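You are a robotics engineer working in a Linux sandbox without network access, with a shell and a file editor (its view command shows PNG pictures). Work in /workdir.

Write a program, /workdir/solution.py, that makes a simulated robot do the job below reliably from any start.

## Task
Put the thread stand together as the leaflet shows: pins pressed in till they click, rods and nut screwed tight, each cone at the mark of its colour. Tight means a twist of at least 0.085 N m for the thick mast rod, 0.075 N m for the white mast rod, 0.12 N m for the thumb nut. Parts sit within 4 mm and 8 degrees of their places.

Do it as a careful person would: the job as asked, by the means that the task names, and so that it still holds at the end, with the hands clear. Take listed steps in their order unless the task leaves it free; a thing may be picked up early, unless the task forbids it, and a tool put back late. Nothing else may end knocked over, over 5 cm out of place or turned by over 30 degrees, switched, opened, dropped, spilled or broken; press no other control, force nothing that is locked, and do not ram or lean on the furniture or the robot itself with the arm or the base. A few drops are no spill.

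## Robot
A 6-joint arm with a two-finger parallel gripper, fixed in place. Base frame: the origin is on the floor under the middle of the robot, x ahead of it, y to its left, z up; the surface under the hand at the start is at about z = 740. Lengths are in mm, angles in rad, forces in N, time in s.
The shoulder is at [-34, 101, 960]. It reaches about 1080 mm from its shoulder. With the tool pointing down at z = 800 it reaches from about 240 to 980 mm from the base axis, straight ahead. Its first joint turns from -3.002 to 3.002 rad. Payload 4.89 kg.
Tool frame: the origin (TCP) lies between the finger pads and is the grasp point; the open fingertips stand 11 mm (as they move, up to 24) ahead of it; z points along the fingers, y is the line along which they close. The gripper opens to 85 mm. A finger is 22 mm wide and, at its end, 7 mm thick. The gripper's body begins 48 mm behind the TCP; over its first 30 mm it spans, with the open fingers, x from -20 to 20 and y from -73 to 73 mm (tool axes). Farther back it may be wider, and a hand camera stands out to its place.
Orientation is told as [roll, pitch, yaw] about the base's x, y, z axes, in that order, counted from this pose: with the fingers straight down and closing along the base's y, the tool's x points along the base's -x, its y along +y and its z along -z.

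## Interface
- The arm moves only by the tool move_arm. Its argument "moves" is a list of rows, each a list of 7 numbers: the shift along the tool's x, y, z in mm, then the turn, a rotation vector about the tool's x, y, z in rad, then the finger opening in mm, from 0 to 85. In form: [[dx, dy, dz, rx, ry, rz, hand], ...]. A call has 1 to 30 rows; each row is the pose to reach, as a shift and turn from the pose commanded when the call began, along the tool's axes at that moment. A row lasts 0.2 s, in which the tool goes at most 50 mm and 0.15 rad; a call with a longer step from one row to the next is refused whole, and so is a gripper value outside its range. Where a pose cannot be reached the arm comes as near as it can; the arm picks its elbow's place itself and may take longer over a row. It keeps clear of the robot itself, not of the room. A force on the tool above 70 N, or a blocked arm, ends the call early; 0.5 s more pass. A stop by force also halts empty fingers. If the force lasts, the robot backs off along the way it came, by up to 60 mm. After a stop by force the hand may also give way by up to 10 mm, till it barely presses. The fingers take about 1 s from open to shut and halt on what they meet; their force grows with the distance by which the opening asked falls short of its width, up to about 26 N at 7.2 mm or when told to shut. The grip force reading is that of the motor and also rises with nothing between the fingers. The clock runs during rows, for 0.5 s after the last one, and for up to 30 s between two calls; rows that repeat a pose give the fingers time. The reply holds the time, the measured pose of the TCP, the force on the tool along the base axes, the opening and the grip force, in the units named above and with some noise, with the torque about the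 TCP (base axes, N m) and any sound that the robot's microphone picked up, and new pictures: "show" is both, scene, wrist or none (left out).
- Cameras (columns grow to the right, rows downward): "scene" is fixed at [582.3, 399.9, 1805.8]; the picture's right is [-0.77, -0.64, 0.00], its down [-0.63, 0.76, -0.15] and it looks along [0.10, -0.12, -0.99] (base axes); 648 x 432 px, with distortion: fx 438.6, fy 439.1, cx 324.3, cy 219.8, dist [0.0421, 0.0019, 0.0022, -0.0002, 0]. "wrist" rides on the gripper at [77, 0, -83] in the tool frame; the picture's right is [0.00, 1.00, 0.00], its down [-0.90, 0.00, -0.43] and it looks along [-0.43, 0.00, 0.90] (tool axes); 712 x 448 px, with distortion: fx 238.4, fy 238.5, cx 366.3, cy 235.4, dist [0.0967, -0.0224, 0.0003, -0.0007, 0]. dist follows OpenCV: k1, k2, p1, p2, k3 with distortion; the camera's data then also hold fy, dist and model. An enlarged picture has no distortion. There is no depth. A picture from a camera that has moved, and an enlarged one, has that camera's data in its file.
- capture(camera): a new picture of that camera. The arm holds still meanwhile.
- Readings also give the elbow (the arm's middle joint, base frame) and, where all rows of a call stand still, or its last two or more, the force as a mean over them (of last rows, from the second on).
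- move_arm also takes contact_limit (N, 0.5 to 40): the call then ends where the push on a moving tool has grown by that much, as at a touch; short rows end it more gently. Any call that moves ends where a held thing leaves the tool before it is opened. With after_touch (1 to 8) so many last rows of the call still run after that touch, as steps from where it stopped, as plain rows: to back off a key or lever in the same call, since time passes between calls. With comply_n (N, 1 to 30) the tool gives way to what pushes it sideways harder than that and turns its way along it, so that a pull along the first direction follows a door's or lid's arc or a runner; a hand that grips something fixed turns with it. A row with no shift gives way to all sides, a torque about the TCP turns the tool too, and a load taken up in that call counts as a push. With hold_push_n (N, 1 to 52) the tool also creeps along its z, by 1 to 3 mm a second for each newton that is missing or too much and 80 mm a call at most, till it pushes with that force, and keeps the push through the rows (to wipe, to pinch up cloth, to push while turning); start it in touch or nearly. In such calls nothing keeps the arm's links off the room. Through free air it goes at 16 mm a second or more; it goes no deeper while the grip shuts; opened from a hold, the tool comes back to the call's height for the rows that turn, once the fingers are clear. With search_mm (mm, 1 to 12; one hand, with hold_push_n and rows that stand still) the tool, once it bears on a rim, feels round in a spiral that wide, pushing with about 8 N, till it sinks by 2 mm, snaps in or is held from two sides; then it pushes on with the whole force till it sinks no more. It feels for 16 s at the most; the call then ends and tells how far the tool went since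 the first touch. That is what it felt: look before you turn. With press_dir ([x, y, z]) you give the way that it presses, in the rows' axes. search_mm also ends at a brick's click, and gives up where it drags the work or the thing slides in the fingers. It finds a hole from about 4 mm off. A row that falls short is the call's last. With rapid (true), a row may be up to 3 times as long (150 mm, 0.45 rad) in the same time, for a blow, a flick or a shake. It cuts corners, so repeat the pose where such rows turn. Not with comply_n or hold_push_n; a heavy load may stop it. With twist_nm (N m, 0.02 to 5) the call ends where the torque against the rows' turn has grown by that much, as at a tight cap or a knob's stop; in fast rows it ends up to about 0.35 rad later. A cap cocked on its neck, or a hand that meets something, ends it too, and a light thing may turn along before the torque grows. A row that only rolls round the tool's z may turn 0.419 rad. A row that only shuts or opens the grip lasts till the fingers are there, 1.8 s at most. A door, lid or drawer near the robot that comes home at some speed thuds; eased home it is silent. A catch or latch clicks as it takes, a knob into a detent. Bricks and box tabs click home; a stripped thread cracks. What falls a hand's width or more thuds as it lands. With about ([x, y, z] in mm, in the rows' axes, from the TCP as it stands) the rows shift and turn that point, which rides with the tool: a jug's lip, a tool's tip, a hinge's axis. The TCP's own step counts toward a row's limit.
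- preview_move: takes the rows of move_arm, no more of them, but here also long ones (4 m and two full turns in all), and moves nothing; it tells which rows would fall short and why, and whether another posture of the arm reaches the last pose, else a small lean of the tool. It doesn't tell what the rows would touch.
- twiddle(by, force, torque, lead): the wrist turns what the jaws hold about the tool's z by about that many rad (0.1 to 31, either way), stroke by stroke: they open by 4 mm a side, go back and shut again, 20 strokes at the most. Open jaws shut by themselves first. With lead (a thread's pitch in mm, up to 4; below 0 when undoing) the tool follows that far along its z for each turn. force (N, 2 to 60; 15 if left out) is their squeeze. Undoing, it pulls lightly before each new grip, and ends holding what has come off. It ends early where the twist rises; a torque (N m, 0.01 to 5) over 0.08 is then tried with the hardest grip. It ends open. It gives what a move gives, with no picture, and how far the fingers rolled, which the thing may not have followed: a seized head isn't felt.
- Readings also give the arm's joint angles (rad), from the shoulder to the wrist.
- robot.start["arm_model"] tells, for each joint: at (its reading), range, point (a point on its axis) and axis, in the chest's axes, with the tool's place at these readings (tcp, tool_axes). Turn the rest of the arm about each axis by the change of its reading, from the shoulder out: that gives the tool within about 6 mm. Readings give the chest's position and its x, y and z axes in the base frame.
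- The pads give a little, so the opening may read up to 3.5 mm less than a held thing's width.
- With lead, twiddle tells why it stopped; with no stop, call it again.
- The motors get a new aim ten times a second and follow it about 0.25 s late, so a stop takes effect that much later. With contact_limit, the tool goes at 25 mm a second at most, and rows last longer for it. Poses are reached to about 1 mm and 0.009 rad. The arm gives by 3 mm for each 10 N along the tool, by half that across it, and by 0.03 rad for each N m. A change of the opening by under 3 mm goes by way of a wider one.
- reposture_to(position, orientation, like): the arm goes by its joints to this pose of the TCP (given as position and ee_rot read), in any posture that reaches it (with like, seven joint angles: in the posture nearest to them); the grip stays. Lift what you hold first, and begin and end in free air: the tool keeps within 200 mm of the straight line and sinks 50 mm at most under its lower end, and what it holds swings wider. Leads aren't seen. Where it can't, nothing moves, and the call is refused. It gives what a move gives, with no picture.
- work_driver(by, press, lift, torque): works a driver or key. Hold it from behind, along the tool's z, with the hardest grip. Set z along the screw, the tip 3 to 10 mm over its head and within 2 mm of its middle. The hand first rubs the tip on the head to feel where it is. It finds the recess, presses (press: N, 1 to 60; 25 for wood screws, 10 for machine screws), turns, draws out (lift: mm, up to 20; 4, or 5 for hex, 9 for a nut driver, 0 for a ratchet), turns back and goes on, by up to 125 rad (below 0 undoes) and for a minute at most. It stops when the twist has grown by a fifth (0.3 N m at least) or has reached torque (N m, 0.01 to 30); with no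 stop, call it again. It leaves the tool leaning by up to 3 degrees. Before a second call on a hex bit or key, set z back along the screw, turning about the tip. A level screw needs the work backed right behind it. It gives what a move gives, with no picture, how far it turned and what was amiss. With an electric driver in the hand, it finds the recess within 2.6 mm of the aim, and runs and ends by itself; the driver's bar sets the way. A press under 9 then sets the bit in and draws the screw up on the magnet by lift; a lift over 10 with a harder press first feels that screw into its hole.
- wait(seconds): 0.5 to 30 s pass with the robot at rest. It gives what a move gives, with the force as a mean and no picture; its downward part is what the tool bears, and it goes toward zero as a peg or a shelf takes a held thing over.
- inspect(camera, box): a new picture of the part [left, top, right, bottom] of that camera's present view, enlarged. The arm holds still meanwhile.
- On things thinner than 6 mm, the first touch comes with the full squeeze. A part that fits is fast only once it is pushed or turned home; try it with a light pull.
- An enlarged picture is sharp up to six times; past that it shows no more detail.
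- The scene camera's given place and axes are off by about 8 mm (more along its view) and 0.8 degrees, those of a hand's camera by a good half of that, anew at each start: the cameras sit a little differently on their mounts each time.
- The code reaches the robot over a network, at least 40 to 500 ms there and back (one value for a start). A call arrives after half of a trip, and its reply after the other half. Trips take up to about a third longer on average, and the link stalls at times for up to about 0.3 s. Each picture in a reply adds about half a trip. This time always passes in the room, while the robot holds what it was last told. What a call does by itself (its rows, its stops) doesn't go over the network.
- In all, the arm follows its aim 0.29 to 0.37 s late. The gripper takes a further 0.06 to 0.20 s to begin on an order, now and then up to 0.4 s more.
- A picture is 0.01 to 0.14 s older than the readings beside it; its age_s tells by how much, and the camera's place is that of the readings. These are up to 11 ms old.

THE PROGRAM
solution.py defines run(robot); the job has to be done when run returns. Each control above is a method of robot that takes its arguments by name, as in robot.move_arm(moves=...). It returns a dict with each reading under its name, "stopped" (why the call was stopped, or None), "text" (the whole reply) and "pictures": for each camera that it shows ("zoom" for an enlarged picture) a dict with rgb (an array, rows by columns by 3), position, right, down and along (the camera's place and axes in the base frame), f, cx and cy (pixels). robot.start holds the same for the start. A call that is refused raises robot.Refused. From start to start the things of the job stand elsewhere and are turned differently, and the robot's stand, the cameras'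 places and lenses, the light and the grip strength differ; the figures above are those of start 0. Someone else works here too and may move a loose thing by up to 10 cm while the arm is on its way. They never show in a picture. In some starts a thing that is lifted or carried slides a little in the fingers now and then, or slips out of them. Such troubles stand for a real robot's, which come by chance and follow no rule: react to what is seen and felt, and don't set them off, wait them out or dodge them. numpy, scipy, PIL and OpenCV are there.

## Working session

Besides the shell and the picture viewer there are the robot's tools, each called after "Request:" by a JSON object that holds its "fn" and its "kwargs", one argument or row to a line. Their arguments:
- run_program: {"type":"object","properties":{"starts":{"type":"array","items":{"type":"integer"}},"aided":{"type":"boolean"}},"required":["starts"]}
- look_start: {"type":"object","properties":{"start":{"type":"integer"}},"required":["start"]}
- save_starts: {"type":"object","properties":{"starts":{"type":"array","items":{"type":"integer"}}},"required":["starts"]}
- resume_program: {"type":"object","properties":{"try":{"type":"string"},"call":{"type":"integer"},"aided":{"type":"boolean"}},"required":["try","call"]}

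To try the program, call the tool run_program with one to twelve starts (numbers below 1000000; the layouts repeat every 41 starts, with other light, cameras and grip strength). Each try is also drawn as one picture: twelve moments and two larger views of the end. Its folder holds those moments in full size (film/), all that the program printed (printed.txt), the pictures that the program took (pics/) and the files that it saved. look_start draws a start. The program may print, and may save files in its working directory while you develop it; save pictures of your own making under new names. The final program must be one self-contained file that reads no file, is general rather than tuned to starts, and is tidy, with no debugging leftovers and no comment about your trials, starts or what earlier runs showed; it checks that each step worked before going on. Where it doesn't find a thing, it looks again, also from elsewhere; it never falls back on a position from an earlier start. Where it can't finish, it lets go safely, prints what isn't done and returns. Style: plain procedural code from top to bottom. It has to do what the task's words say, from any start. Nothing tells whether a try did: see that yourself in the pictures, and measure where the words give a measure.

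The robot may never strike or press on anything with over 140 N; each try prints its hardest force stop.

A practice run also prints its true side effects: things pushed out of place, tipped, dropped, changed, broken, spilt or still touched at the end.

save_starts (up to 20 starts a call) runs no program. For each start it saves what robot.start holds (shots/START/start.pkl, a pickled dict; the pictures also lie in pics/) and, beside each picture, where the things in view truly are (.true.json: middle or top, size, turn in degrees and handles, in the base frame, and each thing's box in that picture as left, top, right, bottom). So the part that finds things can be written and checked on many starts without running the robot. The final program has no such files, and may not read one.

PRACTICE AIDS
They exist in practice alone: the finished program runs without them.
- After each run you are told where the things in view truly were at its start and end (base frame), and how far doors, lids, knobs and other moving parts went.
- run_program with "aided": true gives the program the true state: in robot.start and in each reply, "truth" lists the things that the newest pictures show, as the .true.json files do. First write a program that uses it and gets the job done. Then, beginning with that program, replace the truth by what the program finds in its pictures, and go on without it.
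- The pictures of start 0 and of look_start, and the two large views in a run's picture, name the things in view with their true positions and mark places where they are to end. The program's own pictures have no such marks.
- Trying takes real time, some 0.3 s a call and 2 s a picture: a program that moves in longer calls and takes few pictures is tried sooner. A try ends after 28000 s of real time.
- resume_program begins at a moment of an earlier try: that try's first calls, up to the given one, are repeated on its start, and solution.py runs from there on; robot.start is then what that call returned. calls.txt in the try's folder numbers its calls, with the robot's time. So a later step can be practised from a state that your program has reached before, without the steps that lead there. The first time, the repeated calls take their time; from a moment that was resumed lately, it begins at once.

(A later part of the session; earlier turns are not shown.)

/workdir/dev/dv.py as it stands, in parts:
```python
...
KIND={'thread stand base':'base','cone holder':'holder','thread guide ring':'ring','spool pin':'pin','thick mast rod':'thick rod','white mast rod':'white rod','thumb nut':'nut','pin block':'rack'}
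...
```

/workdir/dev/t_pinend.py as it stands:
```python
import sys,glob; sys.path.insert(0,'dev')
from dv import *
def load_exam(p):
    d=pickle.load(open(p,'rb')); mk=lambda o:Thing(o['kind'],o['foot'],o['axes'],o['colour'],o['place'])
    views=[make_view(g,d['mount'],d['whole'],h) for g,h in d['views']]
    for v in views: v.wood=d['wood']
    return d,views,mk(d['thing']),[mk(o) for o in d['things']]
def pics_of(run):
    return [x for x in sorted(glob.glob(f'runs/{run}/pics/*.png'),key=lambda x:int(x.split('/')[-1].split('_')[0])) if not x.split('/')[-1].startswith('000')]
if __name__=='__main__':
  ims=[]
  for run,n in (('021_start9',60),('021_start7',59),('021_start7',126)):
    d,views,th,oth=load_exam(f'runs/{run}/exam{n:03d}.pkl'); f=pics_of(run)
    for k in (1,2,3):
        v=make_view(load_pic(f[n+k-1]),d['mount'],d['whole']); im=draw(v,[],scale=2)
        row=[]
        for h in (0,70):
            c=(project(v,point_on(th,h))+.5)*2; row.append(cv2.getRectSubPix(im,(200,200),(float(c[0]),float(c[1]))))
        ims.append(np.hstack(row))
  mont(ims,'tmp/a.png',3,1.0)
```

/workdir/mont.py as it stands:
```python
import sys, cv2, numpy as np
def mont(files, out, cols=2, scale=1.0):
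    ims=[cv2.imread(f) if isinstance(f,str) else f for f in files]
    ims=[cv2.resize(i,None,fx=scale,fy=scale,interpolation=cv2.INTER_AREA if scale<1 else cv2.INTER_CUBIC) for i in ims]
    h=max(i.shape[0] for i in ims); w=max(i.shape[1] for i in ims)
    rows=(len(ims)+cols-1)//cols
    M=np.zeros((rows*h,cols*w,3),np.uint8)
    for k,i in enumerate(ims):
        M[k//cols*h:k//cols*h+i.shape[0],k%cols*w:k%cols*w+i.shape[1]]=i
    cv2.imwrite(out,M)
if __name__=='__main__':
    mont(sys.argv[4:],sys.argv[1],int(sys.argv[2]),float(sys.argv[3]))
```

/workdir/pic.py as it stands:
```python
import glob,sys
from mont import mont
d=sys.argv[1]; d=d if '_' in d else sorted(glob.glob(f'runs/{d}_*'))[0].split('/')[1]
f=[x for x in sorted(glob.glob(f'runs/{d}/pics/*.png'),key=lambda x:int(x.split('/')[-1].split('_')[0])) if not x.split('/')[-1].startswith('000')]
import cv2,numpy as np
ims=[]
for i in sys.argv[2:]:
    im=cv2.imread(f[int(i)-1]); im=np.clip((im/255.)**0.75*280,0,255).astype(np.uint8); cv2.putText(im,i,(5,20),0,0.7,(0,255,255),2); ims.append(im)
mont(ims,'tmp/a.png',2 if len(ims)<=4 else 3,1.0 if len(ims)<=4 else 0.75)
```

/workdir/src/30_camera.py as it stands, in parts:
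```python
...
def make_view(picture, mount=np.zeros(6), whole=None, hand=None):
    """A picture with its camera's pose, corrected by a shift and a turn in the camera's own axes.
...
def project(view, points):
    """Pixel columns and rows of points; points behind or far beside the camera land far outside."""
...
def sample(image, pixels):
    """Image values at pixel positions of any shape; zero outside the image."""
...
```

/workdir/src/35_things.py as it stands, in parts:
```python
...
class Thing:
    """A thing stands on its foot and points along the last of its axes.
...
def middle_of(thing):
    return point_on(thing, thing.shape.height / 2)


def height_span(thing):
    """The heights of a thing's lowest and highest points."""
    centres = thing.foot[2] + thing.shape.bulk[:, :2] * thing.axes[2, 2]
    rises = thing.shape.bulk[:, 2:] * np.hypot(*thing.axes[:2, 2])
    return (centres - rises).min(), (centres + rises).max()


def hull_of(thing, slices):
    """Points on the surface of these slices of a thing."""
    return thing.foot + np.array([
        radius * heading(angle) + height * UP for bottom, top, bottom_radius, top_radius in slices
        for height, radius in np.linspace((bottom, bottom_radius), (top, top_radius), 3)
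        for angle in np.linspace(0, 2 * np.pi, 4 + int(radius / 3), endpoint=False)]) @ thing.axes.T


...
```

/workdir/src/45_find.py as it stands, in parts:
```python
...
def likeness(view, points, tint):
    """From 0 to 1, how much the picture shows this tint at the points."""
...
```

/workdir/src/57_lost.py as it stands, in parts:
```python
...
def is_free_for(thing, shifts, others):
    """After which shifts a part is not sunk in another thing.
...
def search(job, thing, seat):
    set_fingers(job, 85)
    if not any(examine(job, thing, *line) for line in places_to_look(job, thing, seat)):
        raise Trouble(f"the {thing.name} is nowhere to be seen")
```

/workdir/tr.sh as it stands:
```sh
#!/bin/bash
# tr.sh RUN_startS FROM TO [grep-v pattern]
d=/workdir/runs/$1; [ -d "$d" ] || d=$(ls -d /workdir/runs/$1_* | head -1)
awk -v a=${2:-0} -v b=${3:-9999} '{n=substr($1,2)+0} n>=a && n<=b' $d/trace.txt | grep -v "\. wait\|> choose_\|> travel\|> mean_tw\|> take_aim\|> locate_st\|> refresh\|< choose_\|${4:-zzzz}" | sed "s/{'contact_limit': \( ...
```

```bash
cd /workdir && cat dev/trace.py && ls runs/028_start58 | head -30 && grep -n "" runs/028_start58/trace.txt | sed -n '1,5p' | cut -c1-200; ./tr.sh 028_start58 20 45 | cut -c1-220
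```

```text
# ======== development tracing
import time as _time, pickle as _pickle, traceback as _tb
np.set_printoptions(precision=1, suppress=True, linewidth=200)
_LOG=open('trace.txt','w'); _S={'n':0,'depth':0,'truth':None,'job':None,'pic':0}
def _log(*a):
    _LOG.write(f"[{_S['n']}] "+'  '*_S['depth']+' '.join(str(x) for x in a)+'\n'); _LOG.flush()
_KIND={'thread stand base':'base','cone holder':'holder','thread guide ring':'ring','spool pin':'pin','thick mast rod':'thick rod','white mast rod':'white rod','thumb nut':'nut','pin block':'rack'}
def _name(t): return _KIND.get(t['name'],t['name'].replace('thread ',''))
def _true(th):
    if not _S['truth']: return ''
    mid=point_on(th,th.shape.height/2)
    c=[(np.linalg.norm(np.array(t['centre'])-mid),i) for i,t in enumerate(_S['truth']) if _name(t)==th.name]
    if not c: return 'true:-'
    t=_S['truth'][min(c)[1]]
    return f"true-est={np.array(t['centre'])-mid} ttilt={t.get('tilt')} tyaw={t.get('yaw')}"
def _fmt(x):
    if isinstance(x,Thing): return f"<{x.name} {x.place} {x.foot} lean{np.degrees(np.arccos(np.clip(x.axes[2,2],-1,1))):.1f}>"
    if isinstance(x,np.ndarray) and x.shape==(5,): return f"{x[:3]}/{x[3]:.2f}/{x[4]:.2f}"
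    if isinstance(x,(list,tuple)): return '['+' '.join(_fmt(y) for y in x[:4])+']'
    if isinstance(x,SimpleNamespace): return getattr(x,'name','')
    if isinstance(x,float): return f"{x:.3f}"
    return str(x)[:60]
class _Robot:
    def __init__(s,r): s.r=r; s.start=r.start; s.Refused=r.Refused
    def __getattr__(s,k):
        f=getattr(s.r,k)
        def g(**kw):
            _S['n']+=1; r=f(**kw)
            if r.get('pictures'):
                _S['pic']+=1
                if 'truth' in r: _S['truth']=r['truth']
            else:
                std=('time_s','position','ee_rot','wrist_force','ft_torque','gripper_width','grasp_force','joint angles','elbow','chest','joints allow','stopped','mean force')
                extra=[l[:110] for l in r['text'].split('\n') if not l.startswith(std)]
                o={a:b for a,b in kw.items() if a!='moves'}
                _log(f". {k[:4]} {len(kw.get('moves',[]))} {o or ''} t={r['time_s']} p={r['position']} F={r.get('mean force',r['wrist_force'])} Tz={r['ft_torque'][2]} w={r['gripper_width']} {str(r['stopped'] or '')[:110]} {extra or ''}")
            return r
        return g
def _wrap(name):
    f=globals()[name]
    def g(*a,**k):
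        _log('>',name,*[_fmt(x) for x in a[1:]]); _S['depth']+=1; t=_time.time()
        try: r=f(*a,**k)
        except Trouble as e:
            _S['depth']-=1; _log('!',name,e)
            if 'slipped out' in str(e) and not hasattr(e,'seen'):
                e.seen=1; job=a[0]; job.robot.wait(seconds=3); job.robot.capture(camera='wrist'); w=_S['truth'] or []; job.robot.capture(camera='scene')
                _log('DROP',str(e),'tcp',job.tcp,'base',job.base.foot,{(t['name'],*t['centre'],t.get('tilt')) for t in w+(_S['truth'] or []) if _name(t) in str(e)})
            raise
        _S['depth']-=1
        if r is not None or _time.time()-t>20: _log('<',name,_fmt(r),f"{_time.time()-t:.0f}s")
        return r
    globals()[name]=g
for _n in 'get_bearings calibrate_hand_camera search refresh travel grasp_or_make_room pick_up let_go put_on_table choose_seating touch_down slide_down feel_into_place holds_against_pull press_held_pin start_thread come_over screw_tight seat_part check_seated do_step locate_stand mean_twist press_with_fingertips gauge_grip follow_chamfer examine new_spots check_stand bring_nearer far_parts'.split():
    if _n in globals(): _wrap(_n)
_confirm,_fit_things,_note_sighting=confirm,fit_things,note_sighting
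def fit_things(*a,**k):
    q=_fit_things(*a,**k); _S['q']=q; return q
def confirm(job,view,things,*a,**k):
    f0=things[0].foot.copy(); ok=_confirm(job,view,things,*a,**k)
    _log('confirm' if ok else 'UNCONFIRMED','pic',_S['pic'],_fmt(things[0]),f"q={_S['q']:.2f} moved={things[0].foot-f0}",_true(things[0]))
    return ok
def note_sighting(job,seen):
    if any(t.name==seen.name and t.place=='unseen' for t in job.things): _log('SIGHTED',_fmt(seen),_true(seen))
    _note_sighting(job,seen)
_measure_grip,_fit_held,_locate_rim=measure_grip,fit_held,locate_rim
def fit_held(view,thing,slide):
    r=_fit_held(view,thing,slide)
    if slide is None: _S['view']=view; _S['fits']=[]
    _S['fits'].append(round(r[0],2)); return r
def measure_grip(job,**k):
    th=job.held; before=copy(th); ok=_measure_grip(job,**k); view=_S['view']
    c=sorted([t for t in _S['truth'] or [] if _name(t)==th.name],key=lambda t:np.linalg.norm(np.array(t['centre'])-middle_of(th)))
    _log('INHAND' if ok else 'INHAND-UNSEEN','pic',_S['pic'],th.name,'q0',_S['fits'][0],'q',max(_S['fits']),'moved',(middle_of(th)-middle_of(before))@job.axes,'lean %.1f'%np.degrees(np.arccos(min(1,th.axes[2,2]))),
         *(('true-est',(np.array(c[0]['centre'])-middle_of(th))@job.axes,'tilt',c[0]['tilt']) if c else ()))
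    _pickle.dump(dict(pic=view.given,whole={'f':view.native_focal},mount=job.mount,hand=view.hand,thing=vars(before),truth=c[:1],others=[vars(t) for t in known_things(job,th)]),open(f"grip{_S['pic']:03d}.pkl",'wb'))
    return ok
def locate_rim(job,step):
    p=_locate_rim(job,step)
    if step.support is not job.base: _log('RIM pic',_S['pic'],f"q={_S['q']:.2f}",'seen-model',p-seat_point(step,SEATS[step.kind][0]),'model',_true(step.support))
    return p
_run=run
def run(robot):
    try: _run(_Robot(robot))
    except Exception: _log(_tb.format_exc()); raise

_best_posture,_settle,_new_spots2,_examine2=best_posture,settle,new_spots,examine
def best_posture(views,thing,others,places):
    q,t=_best_posture(views,thing,others,places); _S['views']=views
    _pickle.dump(dict(views=[(v.given,v.hand) for v in views],mount=_S['job'].mount,wood=_S['job'].hand_wood,whole={'f':views[0].native_focal},things=[vars(o) for o in others],places=list(places),thing=vars(t),truth=_S['truth']),open(f"exam{_S['pic']:03d}.pkl",'wb'))
    _log('POSTURE pic',_S['pic'],f"q={q:.2f}",_fmt(t),len(places),_true(t)); return q,t
def examine(job,thing,spot,slope):
    _S['job']=job; ok=_examine2(job,thing,spot,slope)
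    _log('NOTE',f"found(lean{np.degrees(np.arccos(np.clip(thing.axes[2,2],-1,1))):.0f} {_true(thing).split('tyaw')[0]})" if ok else 'no'); return ok
def new_spots(job,view):
    r=_new_spots2(job,view); im=view.rgb[...,::-1].copy()
    for p in r: cv2.circle(im,np.int32(project(view,p)).tolist(),25,(0,255,255),1)
    cv2.imwrite(f"spots{_S['pic']:03d}.png",im); _log('NOTE',len(r),'spots'); return r
calls.txt
exam048.pkl
exam051.pkl
exam054.pkl
exam057.pkl
exam061.pkl
exam069.pkl
exam073.pkl
exam085.pkl
exam088.pkl
exam091.pkl
exam094.pkl
exam098.pkl
exam104.pkl
exam108.pkl
exam112.pkl
exam116.pkl
exam128.pkl
exam131.pkl
exam134.pkl
exam137.pkl
exam141.pkl
exam148.pkl
exam152.pkl
exam156.pkl
exam168.pkl
exam171.pkl
exam174.pkl
exam177.pkl
exam181.pkl
1:[0] > get_bearings
2:[1]   . move 21  t=5.0 p=[484.1, -77.2, 1040.8] F=[0.7, -0.1, 0.1] Tz=-0.02 w=85.6  
3:[11]   . move 10  t=10.1 p=[435.0, 212.3, 1040.8] F=[0.2, 0.0, 0.7] Tz=-0.01 w=85.6  
4:[11]   > calibrate_hand_camera
5:[11]     > travel [691.1 356.5 936.7]/0.33/0.00
[21] m 18 p=[758.2 379.1 891.6] F=[-0.3 0.9 -0.3] w=85.6 
[23] m 15 p=[685.4 381.0 854.4] F=[0.2 0.5 0.4] w=85.6 
[24] m 10 L6 p=[685.4 380.5 811.1] F=[0.4 -0.3 -0.6] w=85.6 
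[26] m 10 L6 p=[685.5 380.5 854.7] F=[0.0 0.6 0.3] w=85.6 
[27] m 27 p=[701.5 332.8 854.4] F=[0.0 -0.1 -0.1] w=85.6 
[28] m 10 L6 p=[701.4 333.0 811.0] F=[-1.0 -0.1 -0.3] w=85.6 
[29] < calibrate_hand_camera None 40s
[29] SIGHTED <rack loose [725.5 167.4 740. ] lean0.0> true-est=[ 1.5 0.6 -0. ] ttilt=0
[29] SIGHTED <pin loose [627.5 187.3 745. ] lean0.0> true-est=[ 1.5 0.7 -0. ] ttilt=0
[29] SIGHTED <pin loose [671.6 178.3 745. ] lean0.0> true-est=[ 1.4 0.7 -0. ] ttilt=0
[29] SIGHTED <pin loose [715.7 169.4 745. ] lean0.0> true-est=[ 1.3 0.6 -0. ] ttilt=0
[29] SIGHTED <thick rod loose [769.6 158.4 745. ] lean0.0> true-est=[ 1.4 0.6 -0.5] ttilt=0
[29] SIGHTED <white rod loose [823.5 147.4 745. ] lean0.0> true-est=[ 1.5 0.6 -0. ] ttilt=0
[29] SIGHTED <holder loose [618. 642. 740.] lean0.0> true-est=[ 0. -0. -0.] ttilt=0
[29] SIGHTED <green cone loose [936.2 585.7 740. ] lean0.0> true-est=[-1.2 0.3 -0.5] ttilt=0
[29] SIGHTED <red cone loose [823. 578.4 740. ] lean0.0> true-est=[-0. 0.6 -0.5] ttilt=0
[29] SIGHTED <nut loose [757.3 75. 740. ] lean0.0> true-est=[ 1.7 -0. -0. ] ttilt=0
[29] SIGHTED <holder loose [904.9 439.4 740. ] lean0.0> true-est=[-0.9 0.6 -0. ] ttilt=0
[29] SIGHTED <blue cone loose [598.7 527.6 740. ] lean0.0> true-est=[ 0.3 0.4 -0.5] ttilt=0
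[29] SIGHTED <ring loose [506.2 103.9 740. ] lean0.0> true-est=[ 1.8 -0.9 -0. ] ttilt=0
[29] SIGHTED <holder loose [801.2 491.6 740. ] lean0.0> true-est=[-0.2 0.4 -0. ] ttilt=0
[29] < get_bearings None 67s
[29] > far_parts
[29] < far_parts [] 2s
[29] > do_step thick rod
[29] > pick_up <thick rod loose [769.6 158.4 745. ] lean0.0>
[30] m 1 p=[701.4 333.0 811.1] F=[-0.09 -0.13 0.0] w=38.3 
[30] > grasp_or_make_room <thick rod loose [769.6 158.4 745. ] lean0.0>
[30] < grasp_or_make_room [0.034 0.000 0 0] 0s
[31] m 13 L6 p=[701.4 333.6 866.5] F=[-0.3 0.7 0.1] w=38.3 
[32] m 13 p=[770.0 158.5 880.9] F=[0.2 0.0 0.6] w=38.3 
[33] confirm pic 18 <thick rod loose [770.5 159. 745. ] lean0.0> q=0.61 moved=[1. 0.6 0. ] true-est=[ 0.5 0. -0.5] ttilt=0
[33] confirm pic 18 <pin loose [671.7 178.4 745. ] lean0.0> q=0.52 moved=[0.2 0.1 0. ] true-est=[ 1.3 0.6 -0. ] ttilt=0
[33] confirm pic 18 <pin loose [716.9 170. 745. ] lean0.0> q=0.64 moved=[1.3 0.6 0. ] true-est=[ 0.1 -0. -0. ] ttilt=0
[33] confirm pic 18 <white rod loose [824.5 148.2 745. ] lean0.0> q=0.75 moved=[1. 0.8 0. ] true-est=[ 0.5 -0.2 -0. ] ttilt=0
[33] confirm pic 18 <nut loose [758.4 75.1 740. ] lean0.0> q=0.77 moved=[1.1 0.1 0. ] true-est=[ 0.6 -0.1 -0. ] ttilt=0
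[34] confirm pic 19 <thick rod loose [770.1 159. 745. ] lean0.0> q=0.95 moved=[-0.4 0. 0. ] true-est=[ 0.9 0. -0.5] ttilt=0
[34] confirm pic 19 <thick rod loose [770.1 159. 745. ] lean0.0> q=0.95 moved=[ 0. -0. 0.] true-est=[ 0.9 0. -0.5] ttilt=0
[34] > grasp_or_make_room <thick rod loose [770.1 159. 745. ] lean0.0>
[34] < grasp_or_make_room [0.035 0.000 0 0] 0s
[35] m 15 L4 p=[769.8 158.8 812.2] F=[0.6 0.0 0.4] w=38.3 
[36] m 1 p=[769.8 158.8 812.3] F=[-0.1 -0.11 -0.14] w=17.9 
[37] m 6 L6 p=[769.8 159.7 836.8] F=[0.9 -1.0 -0.1] w=17.9 
[37] > seat_part thick rod
[38] m 18 L6 p=[770.1 158.9 920.1] F=[0.2 0.2 -0.4] w=17.9 
[39] m 15 p=[686.7 352.5 918.9] F=[-0.1 -0.4 -1.8] w=17.9 
[40] m 8 L6 p=[686.8 352.9 884.6] F=[0.3 -0.6 -1.1] w=17.9 
[41] confirm pic 20 <base done [686.6 352.7 740. ] lean0.0> q=0.97 moved=[-0.1 0. 0. ] true-est=[ 1.4 0.3 -0. ] ttilt=0
[42] INHAND pic 21 thick rod q0 0.93 q 0.93 moved [-1.2 1. 0. ] lean 0.3 true-est [ 0.3 -1.2 -0.2] tilt 0
[42] > feel_into_place thick rod
[42] > gauge_grip [686.6 352.7 768. ] 1.547
[42] > touch_down [680.6 352.9 768. ] 1.547 14
[43] m 11 L4 p=[680.7 352.0 839.7] F=[-0.2 0.4 -0.5] w=17.9 
[44] m 19 L3 p=[680.0 351.2 835.2] F=[-0.1 0.2 0.7] w=17.9 TOUCH r7
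[44] < touch_down 0.107 6s
[45] m 3 p=[680.1 351.2 839.2] F=[0.0 0.2 -0.1] w=17.9 
```

```bash
cd /workdir && grep -n "UNCONF\|SIGHTED\|POSTURE\|> examine" runs/028_start58/trace.txt | sed -n '15,50p' | cut -c1-230; grep "^\[15[2-9]\]\|^\[19[0-6]\]" runs/028_start58/trace.txt | grep confirm | cut -c1-200
```

```text
234:[155]       UNCONFIRMED pic 25 <pin loose [716.9 170.  745. ] lean0.0> q=0.69 moved=[0. 0. 0.] true-est=[ 0.1 -0.  -0. ] ttilt=0 tyaw=-101.0
236:[156]       UNCONFIRMED pic 26 <pin loose [724.9 163.2 745. ] lean0.0> q=0.00 moved=[0. 0. 0.] true-est=[-7.9  6.8 -0. ] ttilt=0 tyaw=-101.0
309:[196]       UNCONFIRMED pic 32 <pin loose [742.2 418.7 745. ] lean0.0> q=0.40 moved=[0. 0. 0.] true-est=[-67.2 -15.7  -0. ] ttilt=0 tyaw=-38.0
375:[239]     > examine <pin unseen [724.9 163.2 745. ] lean0.0> [724.9 163.2 740. ] [0. 0. 1.]
382:[245]       POSTURE pic 48 q=0.95 <pin loose [716.2 169.1 745.2] lean0.7> 2 true-est=[ 0.7  0.5 -0.2] ttilt=0 tyaw=-101.0
385:[245]     > examine <pin unseen [724.9 163.2 745. ] lean0.0> [735.8 337.2 740. ] [0. 0. 1.]
392:[251]       POSTURE pic 51 q=0.00 <pin loose [738.7 385.1 752. ] lean82.4> 2 true-est=[-36.9  39.8  23.4] ttilt=0 tyaw=-38.0
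395:[251]     > examine <pin unseen [724.9 163.2 745. ] lean0.0> [715.7 169.4 740. ] [0. 0. 1.]
402:[257]       POSTURE pic 54 q=0.96 <pin loose [716.3 168.9 745.5] lean1.0> 2 true-est=[ 0.6  0.5 -0.5] ttilt=0 tyaw=-101.0
405:[257]     > examine <pin unseen [724.9 163.2 745. ] lean0.0> [491.8 173.4 740. ] [0. 0. 1.]
412:[263]       POSTURE pic 57 q=0.42 <pin loose [550.5 148.3 737.3] lean81.8> 1 true-est=[201.1  20.1  37.7] ttilt=0 tyaw=-101.0
417:[265]     > examine <pin unseen [724.9 163.2 745. ] lean0.0> [943.6 395.9 740. ] [0. 0. 1.]
424:[271]       POSTURE pic 61 q=0.21 <pin loose [961.6 377.4 738.4] lean88.0> 1 true-est=[-292.3   -8.9   40.4] ttilt=0 tyaw=-38.0
437:[281]     > examine <pin unseen [724.9 163.2 745. ] lean0.0> [500.5 108.5 740. ] [0. 0. 1.]
444:[287]       POSTURE pic 69 q=0.41 <pin loose [455.1 110.  746.3] lean97.8> 2 true-est=[239.3  33.7  38.4] ttilt=0 tyaw=-101.0
449:[289]     > examine <pin unseen [724.9 163.2 745. ] lean0.0> [1034.8 -105.5  740. ] [0. 0. 1.]
456:[295]       POSTURE pic 73 q=0.39 <pin loose [ 976.2 -110.3  739.7] lean87.6> 1 true-est=[-293.8  285.4   38.9] ttilt=0 tyaw=-101.0
471:[308]     > examine <pin unseen [724.9 163.2 745. ] lean0.0> [724.9 163.2 740. ] [0. 0. 1.]
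478:[314]       POSTURE pic 85 q=0.94 <pin loose [716.3 169.2 745.1] lean0.8> 2 true-est=[ 0.5  0.3 -0.1] ttilt=0 tyaw=-101.0
481:[314]     > examine <pin unseen [724.9 163.2 745. ] lean0.0> [735.8 337.2 740. ] [0. 0. 1.]
488:[320]       POSTURE pic 88 q=0.00 <pin loose [734.9 382.9 758.8] lean91.9> 2 true-est=[-34.9  44.7  22.3] ttilt=0 tyaw=-38.0
491:[320]     > examine <pin unseen [724.9 163.2 745. ] lean0.0> [715.7 169.4 740. ] [0. 0. 1.]
498:[326]       POSTURE pic 91 q=0.68 <pin loose [776.  185.2 747.1] lean89.8> 2 true-est=[-24.6 -21.9  32.8] ttilt=0 tyaw=-101.0
501:[326]     > examine <pin unseen [724.9 163.2 745. ] lean0.0> [491.8 173.4 740. ] [0. 0. 1.]
508:[332]       POSTURE pic 94 q=0.42 <pin loose [550.  148.9 738.3] lean81.5> 1 true-est=[201.6  19.5  36.5] ttilt=0 tyaw=-101.0
513:[334]     > examine <pin unseen [724.9 163.2 745. ] lean0.0> [940. 392. 740.] [0. 0. 1.]
520:[340]       POSTURE pic 98 q=0.20 <pin loose [960.  358.4 739.5] lean89.3> 1 true-est=[-289.5    9.9   40.1] ttilt=0 tyaw=-38.0
529:[346]     > examine <pin unseen [724.9 163.2 745. ] lean0.0> [714.3 334.9 740. ] [0. 0. 1.]
536:[352]       POSTURE pic 104 q=0.26 <pin loose [668.4 359.2 842. ] lean89.4> 5 true-est=[-49.6 -24.6 -62.4] ttilt=0 tyaw=-87.0
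541:[354]     > examine <pin unseen [724.9 163.2 745. ] lean0.0> [305.9 231.4 740. ] [0. 0. 1.]
548:[360]       POSTURE pic 108 q=0.58 <pin loose [311.6 291.6 735.9] lean88.5> 1 true-est=[343.1  59.9  43.2] ttilt=0 tyaw=-87.0
553:[362]     > examine <pin unseen [724.9 163.2 745. ] lean0.0> [500.6 108.2 740. ] [0. 0. 1.]
560:[368]       POSTURE pic 112 q=0.40 <pin loose [455.  110.1 746.2] lean96.9> 2 true-est=[239.2  33.6  38. ] ttilt=0 tyaw=-101.0
565:[370]     > examine <pin unseen [724.9 163.2 745. ] lean0.0> [1032.9 -105.8  740. ] [0. 0. 1.]
572:[376]       POSTURE pic 116 q=0.43 <pin loose [ 972.3 -109.7  740.3] lean90.3> 1 true-est=[-289.9  285.1   39.9] ttilt=0 tyaw=-101.0
587:[389]     > examine <pin unseen [724.9 163.2 745. ] lean0.0> [724.9 163.2 740. ] [0. 0. 1.]
[152]     confirm pic 24 <thick rod seated [686.4 352.4 756. ] lean0.0> q=0.86 moved=[-0.   0.1  0. ] true-est=[0.6 0.6 0.5] ttilt=0 tyaw=-15.0
[155]       confirm pic 25 <pin loose [628.7 187.4 745. ] lean0.0> q=0.77 moved=[1.2 0.1 0. ] true-est=[ 0.3  0.6 -0. ] ttilt=0 tyaw=-101.0
[155]       confirm pic 25 <pin loose [669.1 178.7 745. ] lean0.0> q=0.67 moved=[-2.7  0.3  0. ] true-est=[ 3.9  0.3 -0. ] ttilt=0 tyaw=-101.0
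[156]       confirm pic 26 <pin loose [724.9 163.2 745. ] lean0.0> q=0.75 moved=[ 7.9 -6.8  0. ] true-est=[-7.9  6.8 -0. ] ttilt=0 tyaw=-101.0
[156]       confirm pic 26 <ring loose [506.9 102.7 740. ] lean0.0> q=0.64 moved=[ 0.7 -1.2  0. ] true-est=[ 1.1  0.3 -0. ] ttilt=0 tyaw=109.0
[157]     confirm pic 27 <pin loose [628.1 187.4 745. ] lean0.0> q=0.99 moved=[-0.5 -0.   0. ] true-est=[ 0.9  0.6 -0. ] ttilt=0 tyaw=-101.0
[157]     confirm pic 27 <pin loose [628.1 187.4 745. ] lean0.0> q=0.99 moved=[ 0. -0.  0.] true-est=[ 0.9  0.6 -0. ] ttilt=0 tyaw=-101.0
[190]     confirm pic 30 <pin seated [674.7 403.5 745. ] lean0.3> q=0.96 moved=[0. 0. 0.] true-est=[ 0.4 -0.3 -0. ] ttilt=0 tyaw=-38.0
[195]       confirm pic 31 <pin loose [670.8 178.5 745. ] lean0.0> q=0.63 moved=[ 1.7 -0.2  0. ] true-est=[ 2.2  0.5 -0. ] ttilt=0 tyaw=-101.0
[195]       confirm pic 31 <nut loose [758.3  75.3 740. ] lean0.0> q=0.88 moved=[-0.1  0.2  0. ] true-est=[ 0.7 -0.3 -0. ] ttilt=0 tyaw=-131.0
```

```bash
cd /workdir && cat dev/t_solid.py dev/dv.py; cat > dev/t_cred.py <<'E'
import sys,pickle,glob
exec(open('dev/dv.py').read())
def mk(d):
    t=Thing(d['kind'],d['foot'],d['axes'],d['colour'],d['place']); return t
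for f in sys.argv[1:]:
    d=pickle.load(open(f,'rb'))
    views=[make_view(p,d['mount'],d['whole'],h) for p,h in d['views']]
    for v in views: v.wood=d['wood']
    th=mk(d['thing']); others=[mk(o) for o in d['things']]
    inside=(hull_of(th,th.shape.slices)+middle_of(th))/2
    tint=th.colour or ("black" if th.kind in ("holder","nut") else "steel")
    print(f,th.name,np.round(th.foot),'free',is_free_for(th,np.zeros(3),others),[round(float(likeness(v,inside,tint).mean()),2) for v in views],
      [np.round(np.median(sample(v.tones,project(v,inside))-v.wood,axis=0),2) for v in views])
    if len(sys.argv)==2:
        ims=[]
        for v in views:
            im=v.rgb[...,::-1].copy()
            for p in project(v,inside): cv2.circle(im,np.int32(p).tolist(),1,(0,0,255),-1)
            ims.append(im)
        cv2.imwrite('tmp/a.png',np.vstack(ims))
E
python3 dev/t_cred.py runs/028_start58/exam0{48,54,85,91}.pkl runs/028_start58/exam108.pkl; python3 dev/t_cred.py runs/028_start58/exam048.pkl
```

```text
import sys; sys.path.insert(0,'dev')
from t_pinend import *
for p in sorted(glob.glob('runs/02[2-5]_*/exam*.pkl')):
    d=pickle.load(open(p,'rb'))
    if d['thing']['kind'] not in RACKED or 'wood' not in d: continue
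    d,views,th,oth=load_exam(p)
    e=min([np.linalg.norm(np.array(t['centre'])-middle_of(th)) for t in d['truth'] if th.kind.split()[0] in t['name'] and 'block' not in t['name']] or [99])
    surf=hull_of(th,th.shape.slices); pts=np.array([point_on(th,h) for h in np.linspace(5,th.shape.height-5,15)])
    print(p[5:-4],th.kind,'TRUE ' if e<5 else 'false',f'lean{np.degrees(np.arccos(th.axes[2,2])):.0f} low{height_span(th)[0]-740:.0f}','free',int(is_free_for(th,np.zeros(3),oth)),'steel',np.round([likeness(v,pts,'steel').mean() for v in views],2),'wood',np.round([likeness(v,pts,'wood').mean() for v in views],2))
"""dev helper: exec the source pieces"""
import glob, pickle, json, sys, os, time
sys.path.insert(0,'/workdir')
for f in sorted(glob.glob('/workdir/src/*.py')):
    exec(compile(open(f).read(), f, 'exec'))
make_thing=Thing
np.set_printoptions(precision=2, suppress=True, linewidth=170)
from mont import mont
def load_pic(path):
    c=json.load(open(path[:-4]+'.json'))
    for k in ('position','right','down','along'): c[k]=np.array(c[k],float)
    c['rgb']=cv2.imread(path)[...,::-1].copy(); return c
def draw(view, things, others=(), scale=1, colour=(0,255,255), im=None, box=None):
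    if im is None: im=cv2.resize(np.clip((view.rgb[...,::-1]/255.)**0.75*290,0,255).astype(np.uint8),None,fx=scale,fy=scale,interpolation=cv2.INTER_CUBIC)
    for t in things:
        o=visible_part(outline_of(t,view),view,[*things,*others])
        for u,v in (project(view,o[:,:3])+0.5)*scale-0.5: cv2.circle(im,(int(round(u)),int(round(v))),0 if scale==1 else 1,colour,-1)
    return im
def crop(im,view,thing,scale=1,size=(420,420)):
    c=(project(view,point_on(thing,thing.shape.height/2))+0.5)*scale
    return cv2.getRectSubPix(im,size,(float(c[0]),float(c[1])))
KIND={'thread stand base':'base','cone holder':'holder','thread guide ring':'ring','spool pin':'pin','thick mast rod':'thick rod','white mast rod':'white rod','thumb nut':'nut','pin block':'rack'}
def true_things(truth):
    out=[]
    for t in truth:
        k=KIND.get(t['name'],'cone' if t['name'].endswith('thread cone') else None)
        if k is None: continue
        yaw=np.radians(t['yaw']+{'base':210,'rack':90}.get(k,0))
        out.append(Thing(k,[*t['centre'][:2],t['foot_top_z'][0]],turned(yaw),t['name'].split()[0] if k=='cone' else None))
    return out
runs/028_start58/exam048.pkl pin [716. 169. 745.] free True [0.0, 0.0, 0.01] [array([ 0.04, -0.05, -0.41], dtype=float32), array([ 0.03, -0.03, -0.37], dtype=float32), array([ 0.04, -0.04, -0.35], dtype=float32)]
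runs/028_start58/exam054.pkl pin [716. 169. 746.] free True [0.0, 0.0, 0.02] [array([ 0.04, -0.05, -0.46], dtype=float32), array([ 0.03, -0.04, -0.37], dtype=float32), array([ 0.04, -0.04, -0.46], dtype=float32)]
runs/028_start58/exam085.pkl pin [716. 169. 745.] free True [0.0, 0.0, 0.02] [array([ 0.04, -0.03, -0.42], dtype=float32), array([ 0.02, -0.03, -0.35], dtype=float32), array([ 0.04, -0.04, -0.46], dtype=float32)]
runs/028_start58/exam091.pkl pin [776. 185. 747.] free True [0.0, 0.0, 0.0] [array([ 0.06, -0.09, -0.17], dtype=float32), array([ 0.06, -0.09, -0.16], dtype=float32), array([ 0.19, -0.22, -1.38], dtype=float32)]
runs/028_start58/exam108.pkl pin [312. 292. 736.] free True [0.52, 0.0, 0.11] [array([-0.07,  0.17, -0.27], dtype=float32), array([-0.  ,  0.02, -0.15], dtype=float32), array([ 0.02,  0.14, -1.11], dtype=float32)]
runs/028_start58/exam048.pkl pin [716. 169. 745.] free True [0.0, 0.0, 0.01] [array([ 0.04, -0.05, -0.41], dtype=float32), array([ 0.03, -0.03, -0.37], dtype=float32), array([ 0.04, -0.04, -0.35], dtype=float32)]
```

View /workdir/tmp/a.png

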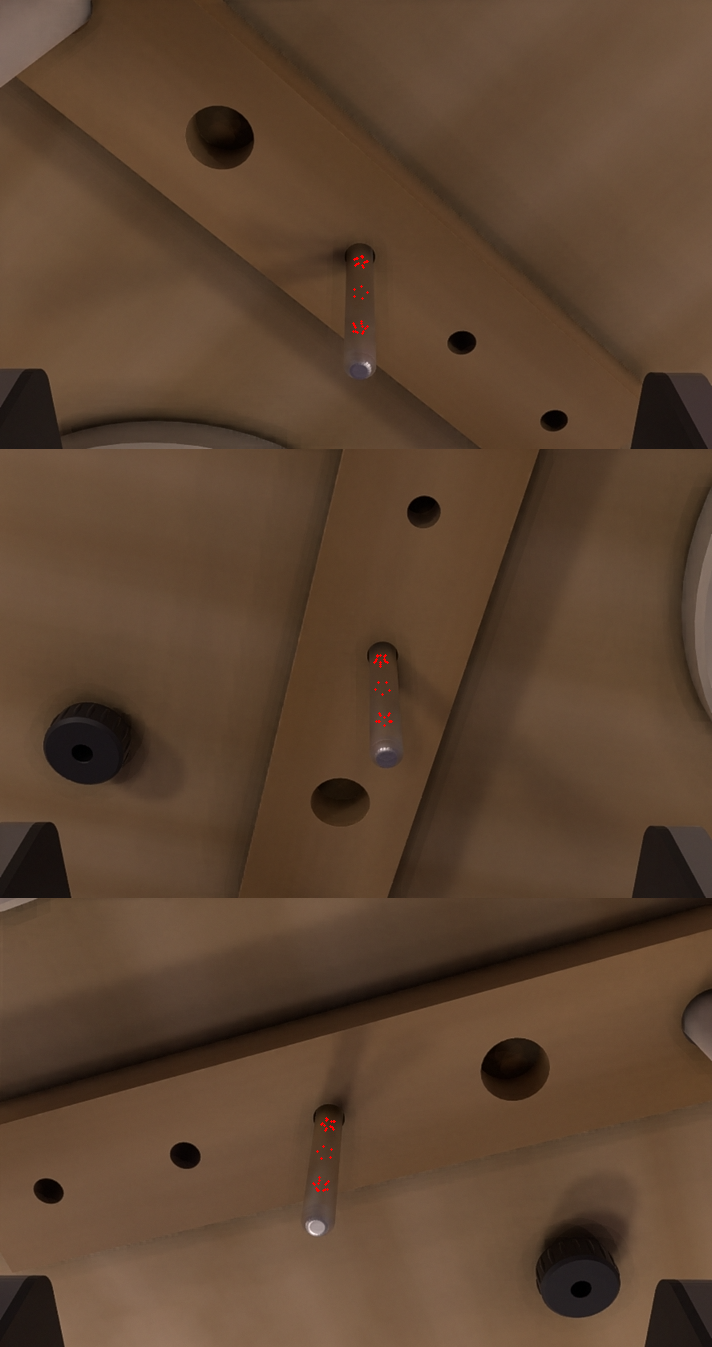

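```bash
cd /workdir && python3 pic.py 028_start58 25 26
```

```text
(no output)
```

View /workdir/tmp/a.png

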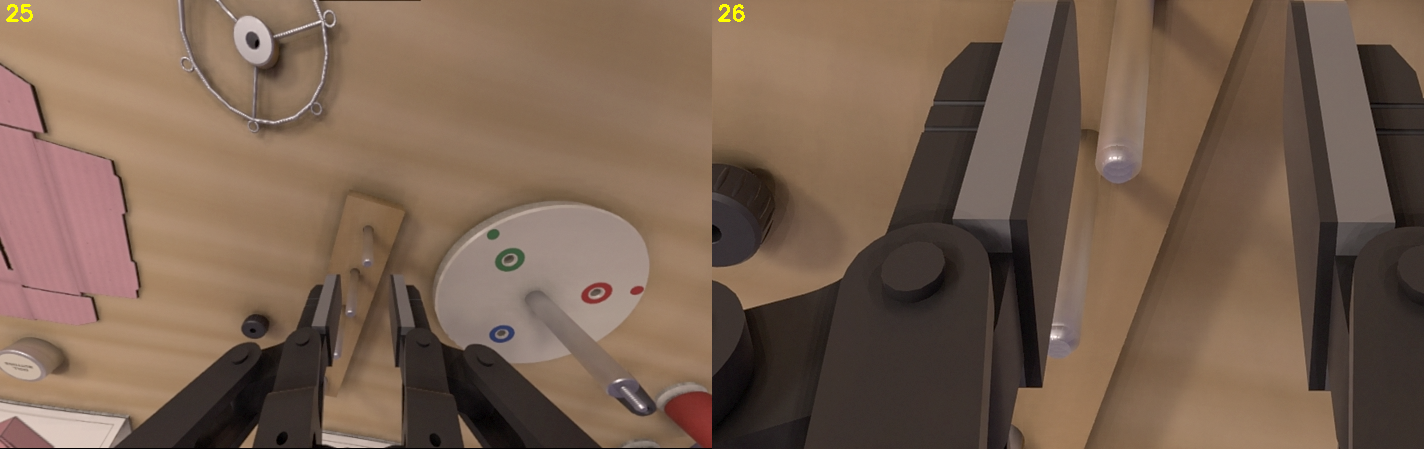

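```bash
cd /workdir && sed -i "s/runs\/02\[2-5\]_\*/runs\/02[2-8]_*/" dev/t_solid.py && cat > dev/t_cred2.py <<'E'
import sys,re
exec(open('dev/dv.py').read())
def mk(d): return Thing(d['kind'],d['foot'],d['axes'],d['colour'],d['place'])
for f in sorted(glob.glob('runs/0[12]*/exam*.pkl')):
    d=pickle.load(open(f,'rb'))
    if 'wood' not in d or not d['truth']: continue
    n=int(f[-7:-4]); tr=open(os.path.dirname(f)+'/trace.txt').read()
    m=re.search(rf'POSTURE pic {n} q=([\d.]+)',tr); q=float(m.group(1))
    if q<0.5: continue
    views=[make_view(p,d['mount'],d['whole'],h) for p,h in d['views']]
    for v in views: v.wood=d['wood']
    th=mk(d['thing']); others=[mk(o) for o in d['things']]
    inside=(hull_of(th,th.shape.slices)+middle_of(th))/2
    tint=th.colour or ("black" if th.kind in ("holder","nut") else "steel")
    e=min([np.linalg.norm(np.array(t['centre'])-middle_of(th)) for t in d['truth'] if KIND.get(t['name'],t['name'].replace('thread ',''))==th.name] or [99])
    print('TRUE ' if e<5 else 'false',th.name,f[5:-4],f'q={q:.2f} lean{np.degrees(np.arccos(np.clip(th.axes[2,2],-1,1))):.0f} low{height_span(th)[0]-740:.0f}','free',int(is_free_for(th,np.zeros(3),others)),max(round(float(likeness(v,inside,tint).mean()),2) for v in views))
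E
python3 dev/t_cred2.py | sort | awk '{k=$1 $2 $3; print}' | head -120
```

```text
TRUE  blue cone 021_start10/exam258 q=0.81 lean93 low-1 free 1 0.97
TRUE  blue cone 022_start11/exam082 q=0.80 lean94 low-2 free 1 1.0
TRUE  blue cone 022_start12/exam200 q=0.68 lean105 low2 free 1 0.99
TRUE  blue cone 028_start42/exam084 q=0.97 lean0 low-0 free 1 0.81
TRUE  blue cone 028_start48/exam087 q=0.97 lean0 low-0 free 1 0.82
TRUE  green cone 021_start10/exam217 q=0.80 lean95 low-0 free 1 1.0
TRUE  green cone 022_start12/exam175 q=0.83 lean94 low-1 free 1 0.97
TRUE  holder 021_start10/exam111 q=0.90 lean0 low0 free 1 0.81
TRUE  holder 021_start10/exam131 q=0.84 lean99 low-0 free 1 0.98
TRUE  holder 021_start10/exam162 q=0.88 lean98 low0 free 1 0.86
TRUE  holder 021_start7/exam151 q=0.88 lean98 low-1 free 1 1.0
TRUE  holder 021_start7/exam190 q=0.88 lean0 low-1 free 1 0.81
TRUE  holder 021_start7/exam223 q=0.84 lean99 low-1 free 1 0.96
TRUE  holder 022_start12/exam102 q=0.87 lean98 low-0 free 1 0.93
TRUE  holder 024_start0/exam060 q=0.91 lean0 low0 free 1 0.79
TRUE  holder 024_start14/exam054 q=0.90 lean0 low0 free 1 0.8
TRUE  holder 024_start15/exam080 q=0.92 lean0 low16 free 1 0.95
TRUE  holder 028_start47/exam052 q=0.89 lean0 low0 free 1 0.81
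TRUE  nut 021_start10/exam363 q=0.88 lean0 low1 free 1 0.94
TRUE  nut 027_start48/exam144 q=0.89 lean1 low188 free 1 0.97
TRUE  pin 021_start10/exam058 q=0.96 lean0 low0 free 1 0.31
TRUE  pin 021_start10/exam083 q=0.87 lean0 low13 free 1 0.61
TRUE  pin 021_start7/exam059 q=0.63 lean91 low-1 free 1 0.99
TRUE  pin 021_start7/exam094 q=0.68 lean108 low-1 free 0 0.98
TRUE  pin 021_start7/exam126 q=0.66 lean89 low15 free 1 0.99
TRUE  pin 021_start8/exam062 q=0.65 lean89 low15 free 1 0.97
TRUE  pin 021_start9/exam060 q=0.88 lean90 low0 free 1 0.95
TRUE  pin 022_start12/exam044 q=0.96 lean0 low0 free 1 0.52
TRUE  pin 022_start12/exam068 q=0.69 lean89 low16 free 1 0.99
TRUE  pin 022_start13/exam065 q=0.92 lean0 low16 free 1 0.87
TRUE  pin 022_start7/exam045 q=0.78 lean89 low-1 free 1 1.0
TRUE  pin 022_start8/exam045 q=0.75 lean89 low16 free 1 1.0
TRUE  pin 022_start8/exam076 q=0.85 lean91 low19 free 1 0.99
TRUE  pin 022_start9/exam058 q=0.71 lean90 low16 free 1 1.0
TRUE  pin 028_start58/exam048 q=0.95 lean1 low5 free 1 0.01
TRUE  pin 028_start58/exam054 q=0.96 lean1 low5 free 1 0.02
TRUE  pin 028_start58/exam085 q=0.94 lean1 low5 free 1 0.02
TRUE  pin 028_start58/exam128 q=0.94 lean1 low5 free 1 0.0
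TRUE  pin 028_start58/exam134 q=0.93 lean0 low5 free 1 0.03
TRUE  pin 028_start58/exam168 q=0.95 lean1 low5 free 1 0.01
TRUE  pin 028_start58/exam174 q=0.95 lean1 low5 free 1 0.02
TRUE  pin 028_start58/exam208 q=0.92 lean1 low5 free 1 0.02
TRUE  pin 028_start58/exam248 q=0.97 lean1 low5 free 1 0.02
TRUE  pin 028_start58/exam254 q=0.95 lean1 low4 free 1 0.02
TRUE  pin 028_start58/exam288 q=0.93 lean1 low5 free 1 0.01
TRUE  pin 028_start58/exam294 q=0.93 lean1 low5 free 1 0.03
TRUE  pin 028_start58/exam328 q=0.95 lean1 low5 free 1 0.02
TRUE  pin 028_start58/exam334 q=0.96 lean1 low5 free 1 0.03
TRUE  pin 028_start58/exam368 q=0.96 lean1 low5 free 1 0.0
TRUE  pin 028_start58/exam374 q=0.95 lean0 low5 free 1 0.03
TRUE  pin 028_start58/exam411 q=0.95 lean1 low5 free 1 0.01
TRUE  red cone 022_start12/exam150 q=0.98 lean0 low-0 free 1 0.85
TRUE  red cone 024_start13/exam078 q=0.89 lean0 low0 free 1 1.0
TRUE  red cone 024_start13/exam099 q=0.89 lean0 low-0 free 1 1.0
TRUE  red cone 024_start13/exam120 q=0.92 lean0 low-0 free 1 1.0
TRUE  red cone 024_start13/exam141 q=0.90 lean0 low-0 free 1 1.0
TRUE  red cone 024_start13/exam162 q=0.91 lean0 low-0 free 1 1.0
TRUE  red cone 024_start13/exam183 q=0.91 lean0 low-0 free 1 1.0
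TRUE  red cone 024_start13/exam204 q=0.91 lean0 low0 free 1 1.0
TRUE  red cone 024_start13/exam225 q=0.91 lean0 low-0 free 1 1.0
TRUE  red cone 024_start13/exam246 q=0.91 lean0 low-0 free 1 1.0
TRUE  red cone 024_start14/exam094 q=0.98 lean0 low0 free 1 0.81
TRUE  red cone 025_start13/exam090 q=0.90 lean0 low0 free 1 1.0
TRUE  red cone 025_start13/exam111 q=0.91 lean0 low0 free 1 1.0
TRUE  red cone 025_start13/exam132 q=0.90 lean0 low-0 free 1 1.0
TRUE  red cone 025_start13/exam153 q=0.91 lean0 low-0 free 1 1.0
TRUE  red cone 025_start13/exam174 q=0.91 lean0 low-0 free 1 1.0
TRUE  red cone 025_start13/exam195 q=0.91 lean0 low-0 free 1 1.0
TRUE  red cone 025_start13/exam216 q=0.89 lean0 low-0 free 1 1.0
TRUE  red cone 025_start13/exam237 q=0.91 lean0 low-0 free 1 1.0
TRUE  red cone 025_start13/exam258 q=0.91 lean0 low-0 free 1 1.0
TRUE  red cone 028_start13/exam031 q=0.96 lean0 low-0 free 1 1.0
TRUE  ring 021_start10/exam318 q=0.68 lean12 low-1 free 1 0.98
TRUE  ring 024_start0/exam122 q=0.63 lean1 low-0 free 1 0.96
TRUE  ring 024_start15/exam131 q=0.66 lean0 low-0 free 1 0.94
TRUE  ring 025_start45/exam104 q=0.66 lean1 low-0 free 1 1.0
TRUE  thick rod 021_start10/exam033 q=0.88 lean0 low-0 free 1 0.28
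TRUE  thick rod 021_start7/exam033 q=0.92 lean0 low19 free 1 0.31
TRUE  thick rod 021_start8/exam033 q=0.90 lean90 low16 free 1 1.0
TRUE  thick rod 022_start13/exam034 q=0.83 lean90 low16 free 1 1.0
TRUE  thick rod 022_start9/exam027 q=0.88 lean90 low-1 free 1 1.0
TRUE  white rod 021_start10/exam287 q=0.92 lean90 low20 free 1 1.0
TRUE  white rod 022_start11/exam111 q=0.88 lean90 low19 free 1 1.0
TRUE  white rod 022_start12/exam229 q=0.79 lean90 low16 free 1 0.95
TRUE  white rod 022_start12/exam244 q=0.78 lean89 low15 free 1 0.97
TRUE  white rod 022_start12/exam259 q=0.76 lean89 low15 free 1 0.97
TRUE  white rod 022_start12/exam274 q=0.80 lean89 low15 free 1 0.96
TRUE  white rod 022_start12/exam289 q=0.79 lean89 low15 free 1 0.96
TRUE  white rod 022_start12/exam304 q=0.81 lean89 low16 free 1 0.98
TRUE  white rod 022_start12/exam319 q=0.80 lean89 low16 free 1 0.97
TRUE  white rod 022_start12/exam334 q=0.80 lean89 low16 free 1 0.95
TRUE  white rod 022_start12/exam349 q=0.80 lean89 low15 free 1 0.98
false holder 021_start7/exam184 q=0.57 lean105 low-6 free 1 0.34
false holder 021_start7/exam217 q=0.58 lean104 low-5 free 1 0.43
false holder 022_start8/exam132 q=0.68 lean100 low-2 free 1 0.0
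false holder 022_start8/exam144 q=0.53 lean123 low-3 free 1 0.55
false holder 022_start8/exam180 q=0.70 lean87 low-13 free 1 0.78
false holder 022_start8/exam186 q=0.50 lean60 low-10 free 1 0.06
false holder 022_start8/exam201 q=0.54 lean124 low-4 free 1 0.0
false holder 022_start8/exam213 q=0.68 lean89 low-12 free 1 0.75
false holder 022_start8/exam234 q=0.62 lean118 low-3 free 1 0.0
false holder 022_start8/exam246 q=0.50 lean121 low-4 free 1 0.64
false holder 022_start8/exam267 q=0.72 lean120 low-7 free 1 0.0
false holder 022_start8/exam300 q=0.62 lean98 low-2 free 1 0.0
false holder 022_start8/exam351 q=0.73 lean89 low-15 free 1 0.01
false holder 022_start8/exam366 q=0.63 lean128 low-8 free 1 0.0
false holder 022_start8/exam399 q=0.64 lean121 low-5 free 1 0.0
false holder 024_start15/exam077 q=0.80 lean84 low-16 free 1 0.0
false nut 027_start48/exam138 q=0.50 lean46 low-1 free 1 0.14
false pin 021_start9/exam033 q=0.61 lean2 low21 free 1 0.77
false pin 021_start9/exam054 q=0.61 lean2 low30 free 0 0.94
false pin 025_start42/exam047 q=0.60 lean7 low33 free 0 0.96
false pin 025_start42/exam064 q=0.62 lean91 low10 free 0 0.93
false pin 025_start42/exam079 q=0.69 lean85 low5 free 0 0.96
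false pin 025_start42/exam094 q=0.50 lean0 low21 free 0 0.91
false pin 025_start42/exam100 q=0.78 lean91 low7 free 0 0.0
false pin 025_start42/exam115 q=0.58 lean85 low10 free 0 0.91
false pin 025_start42/exam133 q=0.81 lean88 low8 free 0 0.0
false pin 025_start42/exam150 q=0.51 lean94 low-1 free 1 0.74
false pin 025_start42/exam170 q=0.54 lean8 low33 free 0 0.98
```

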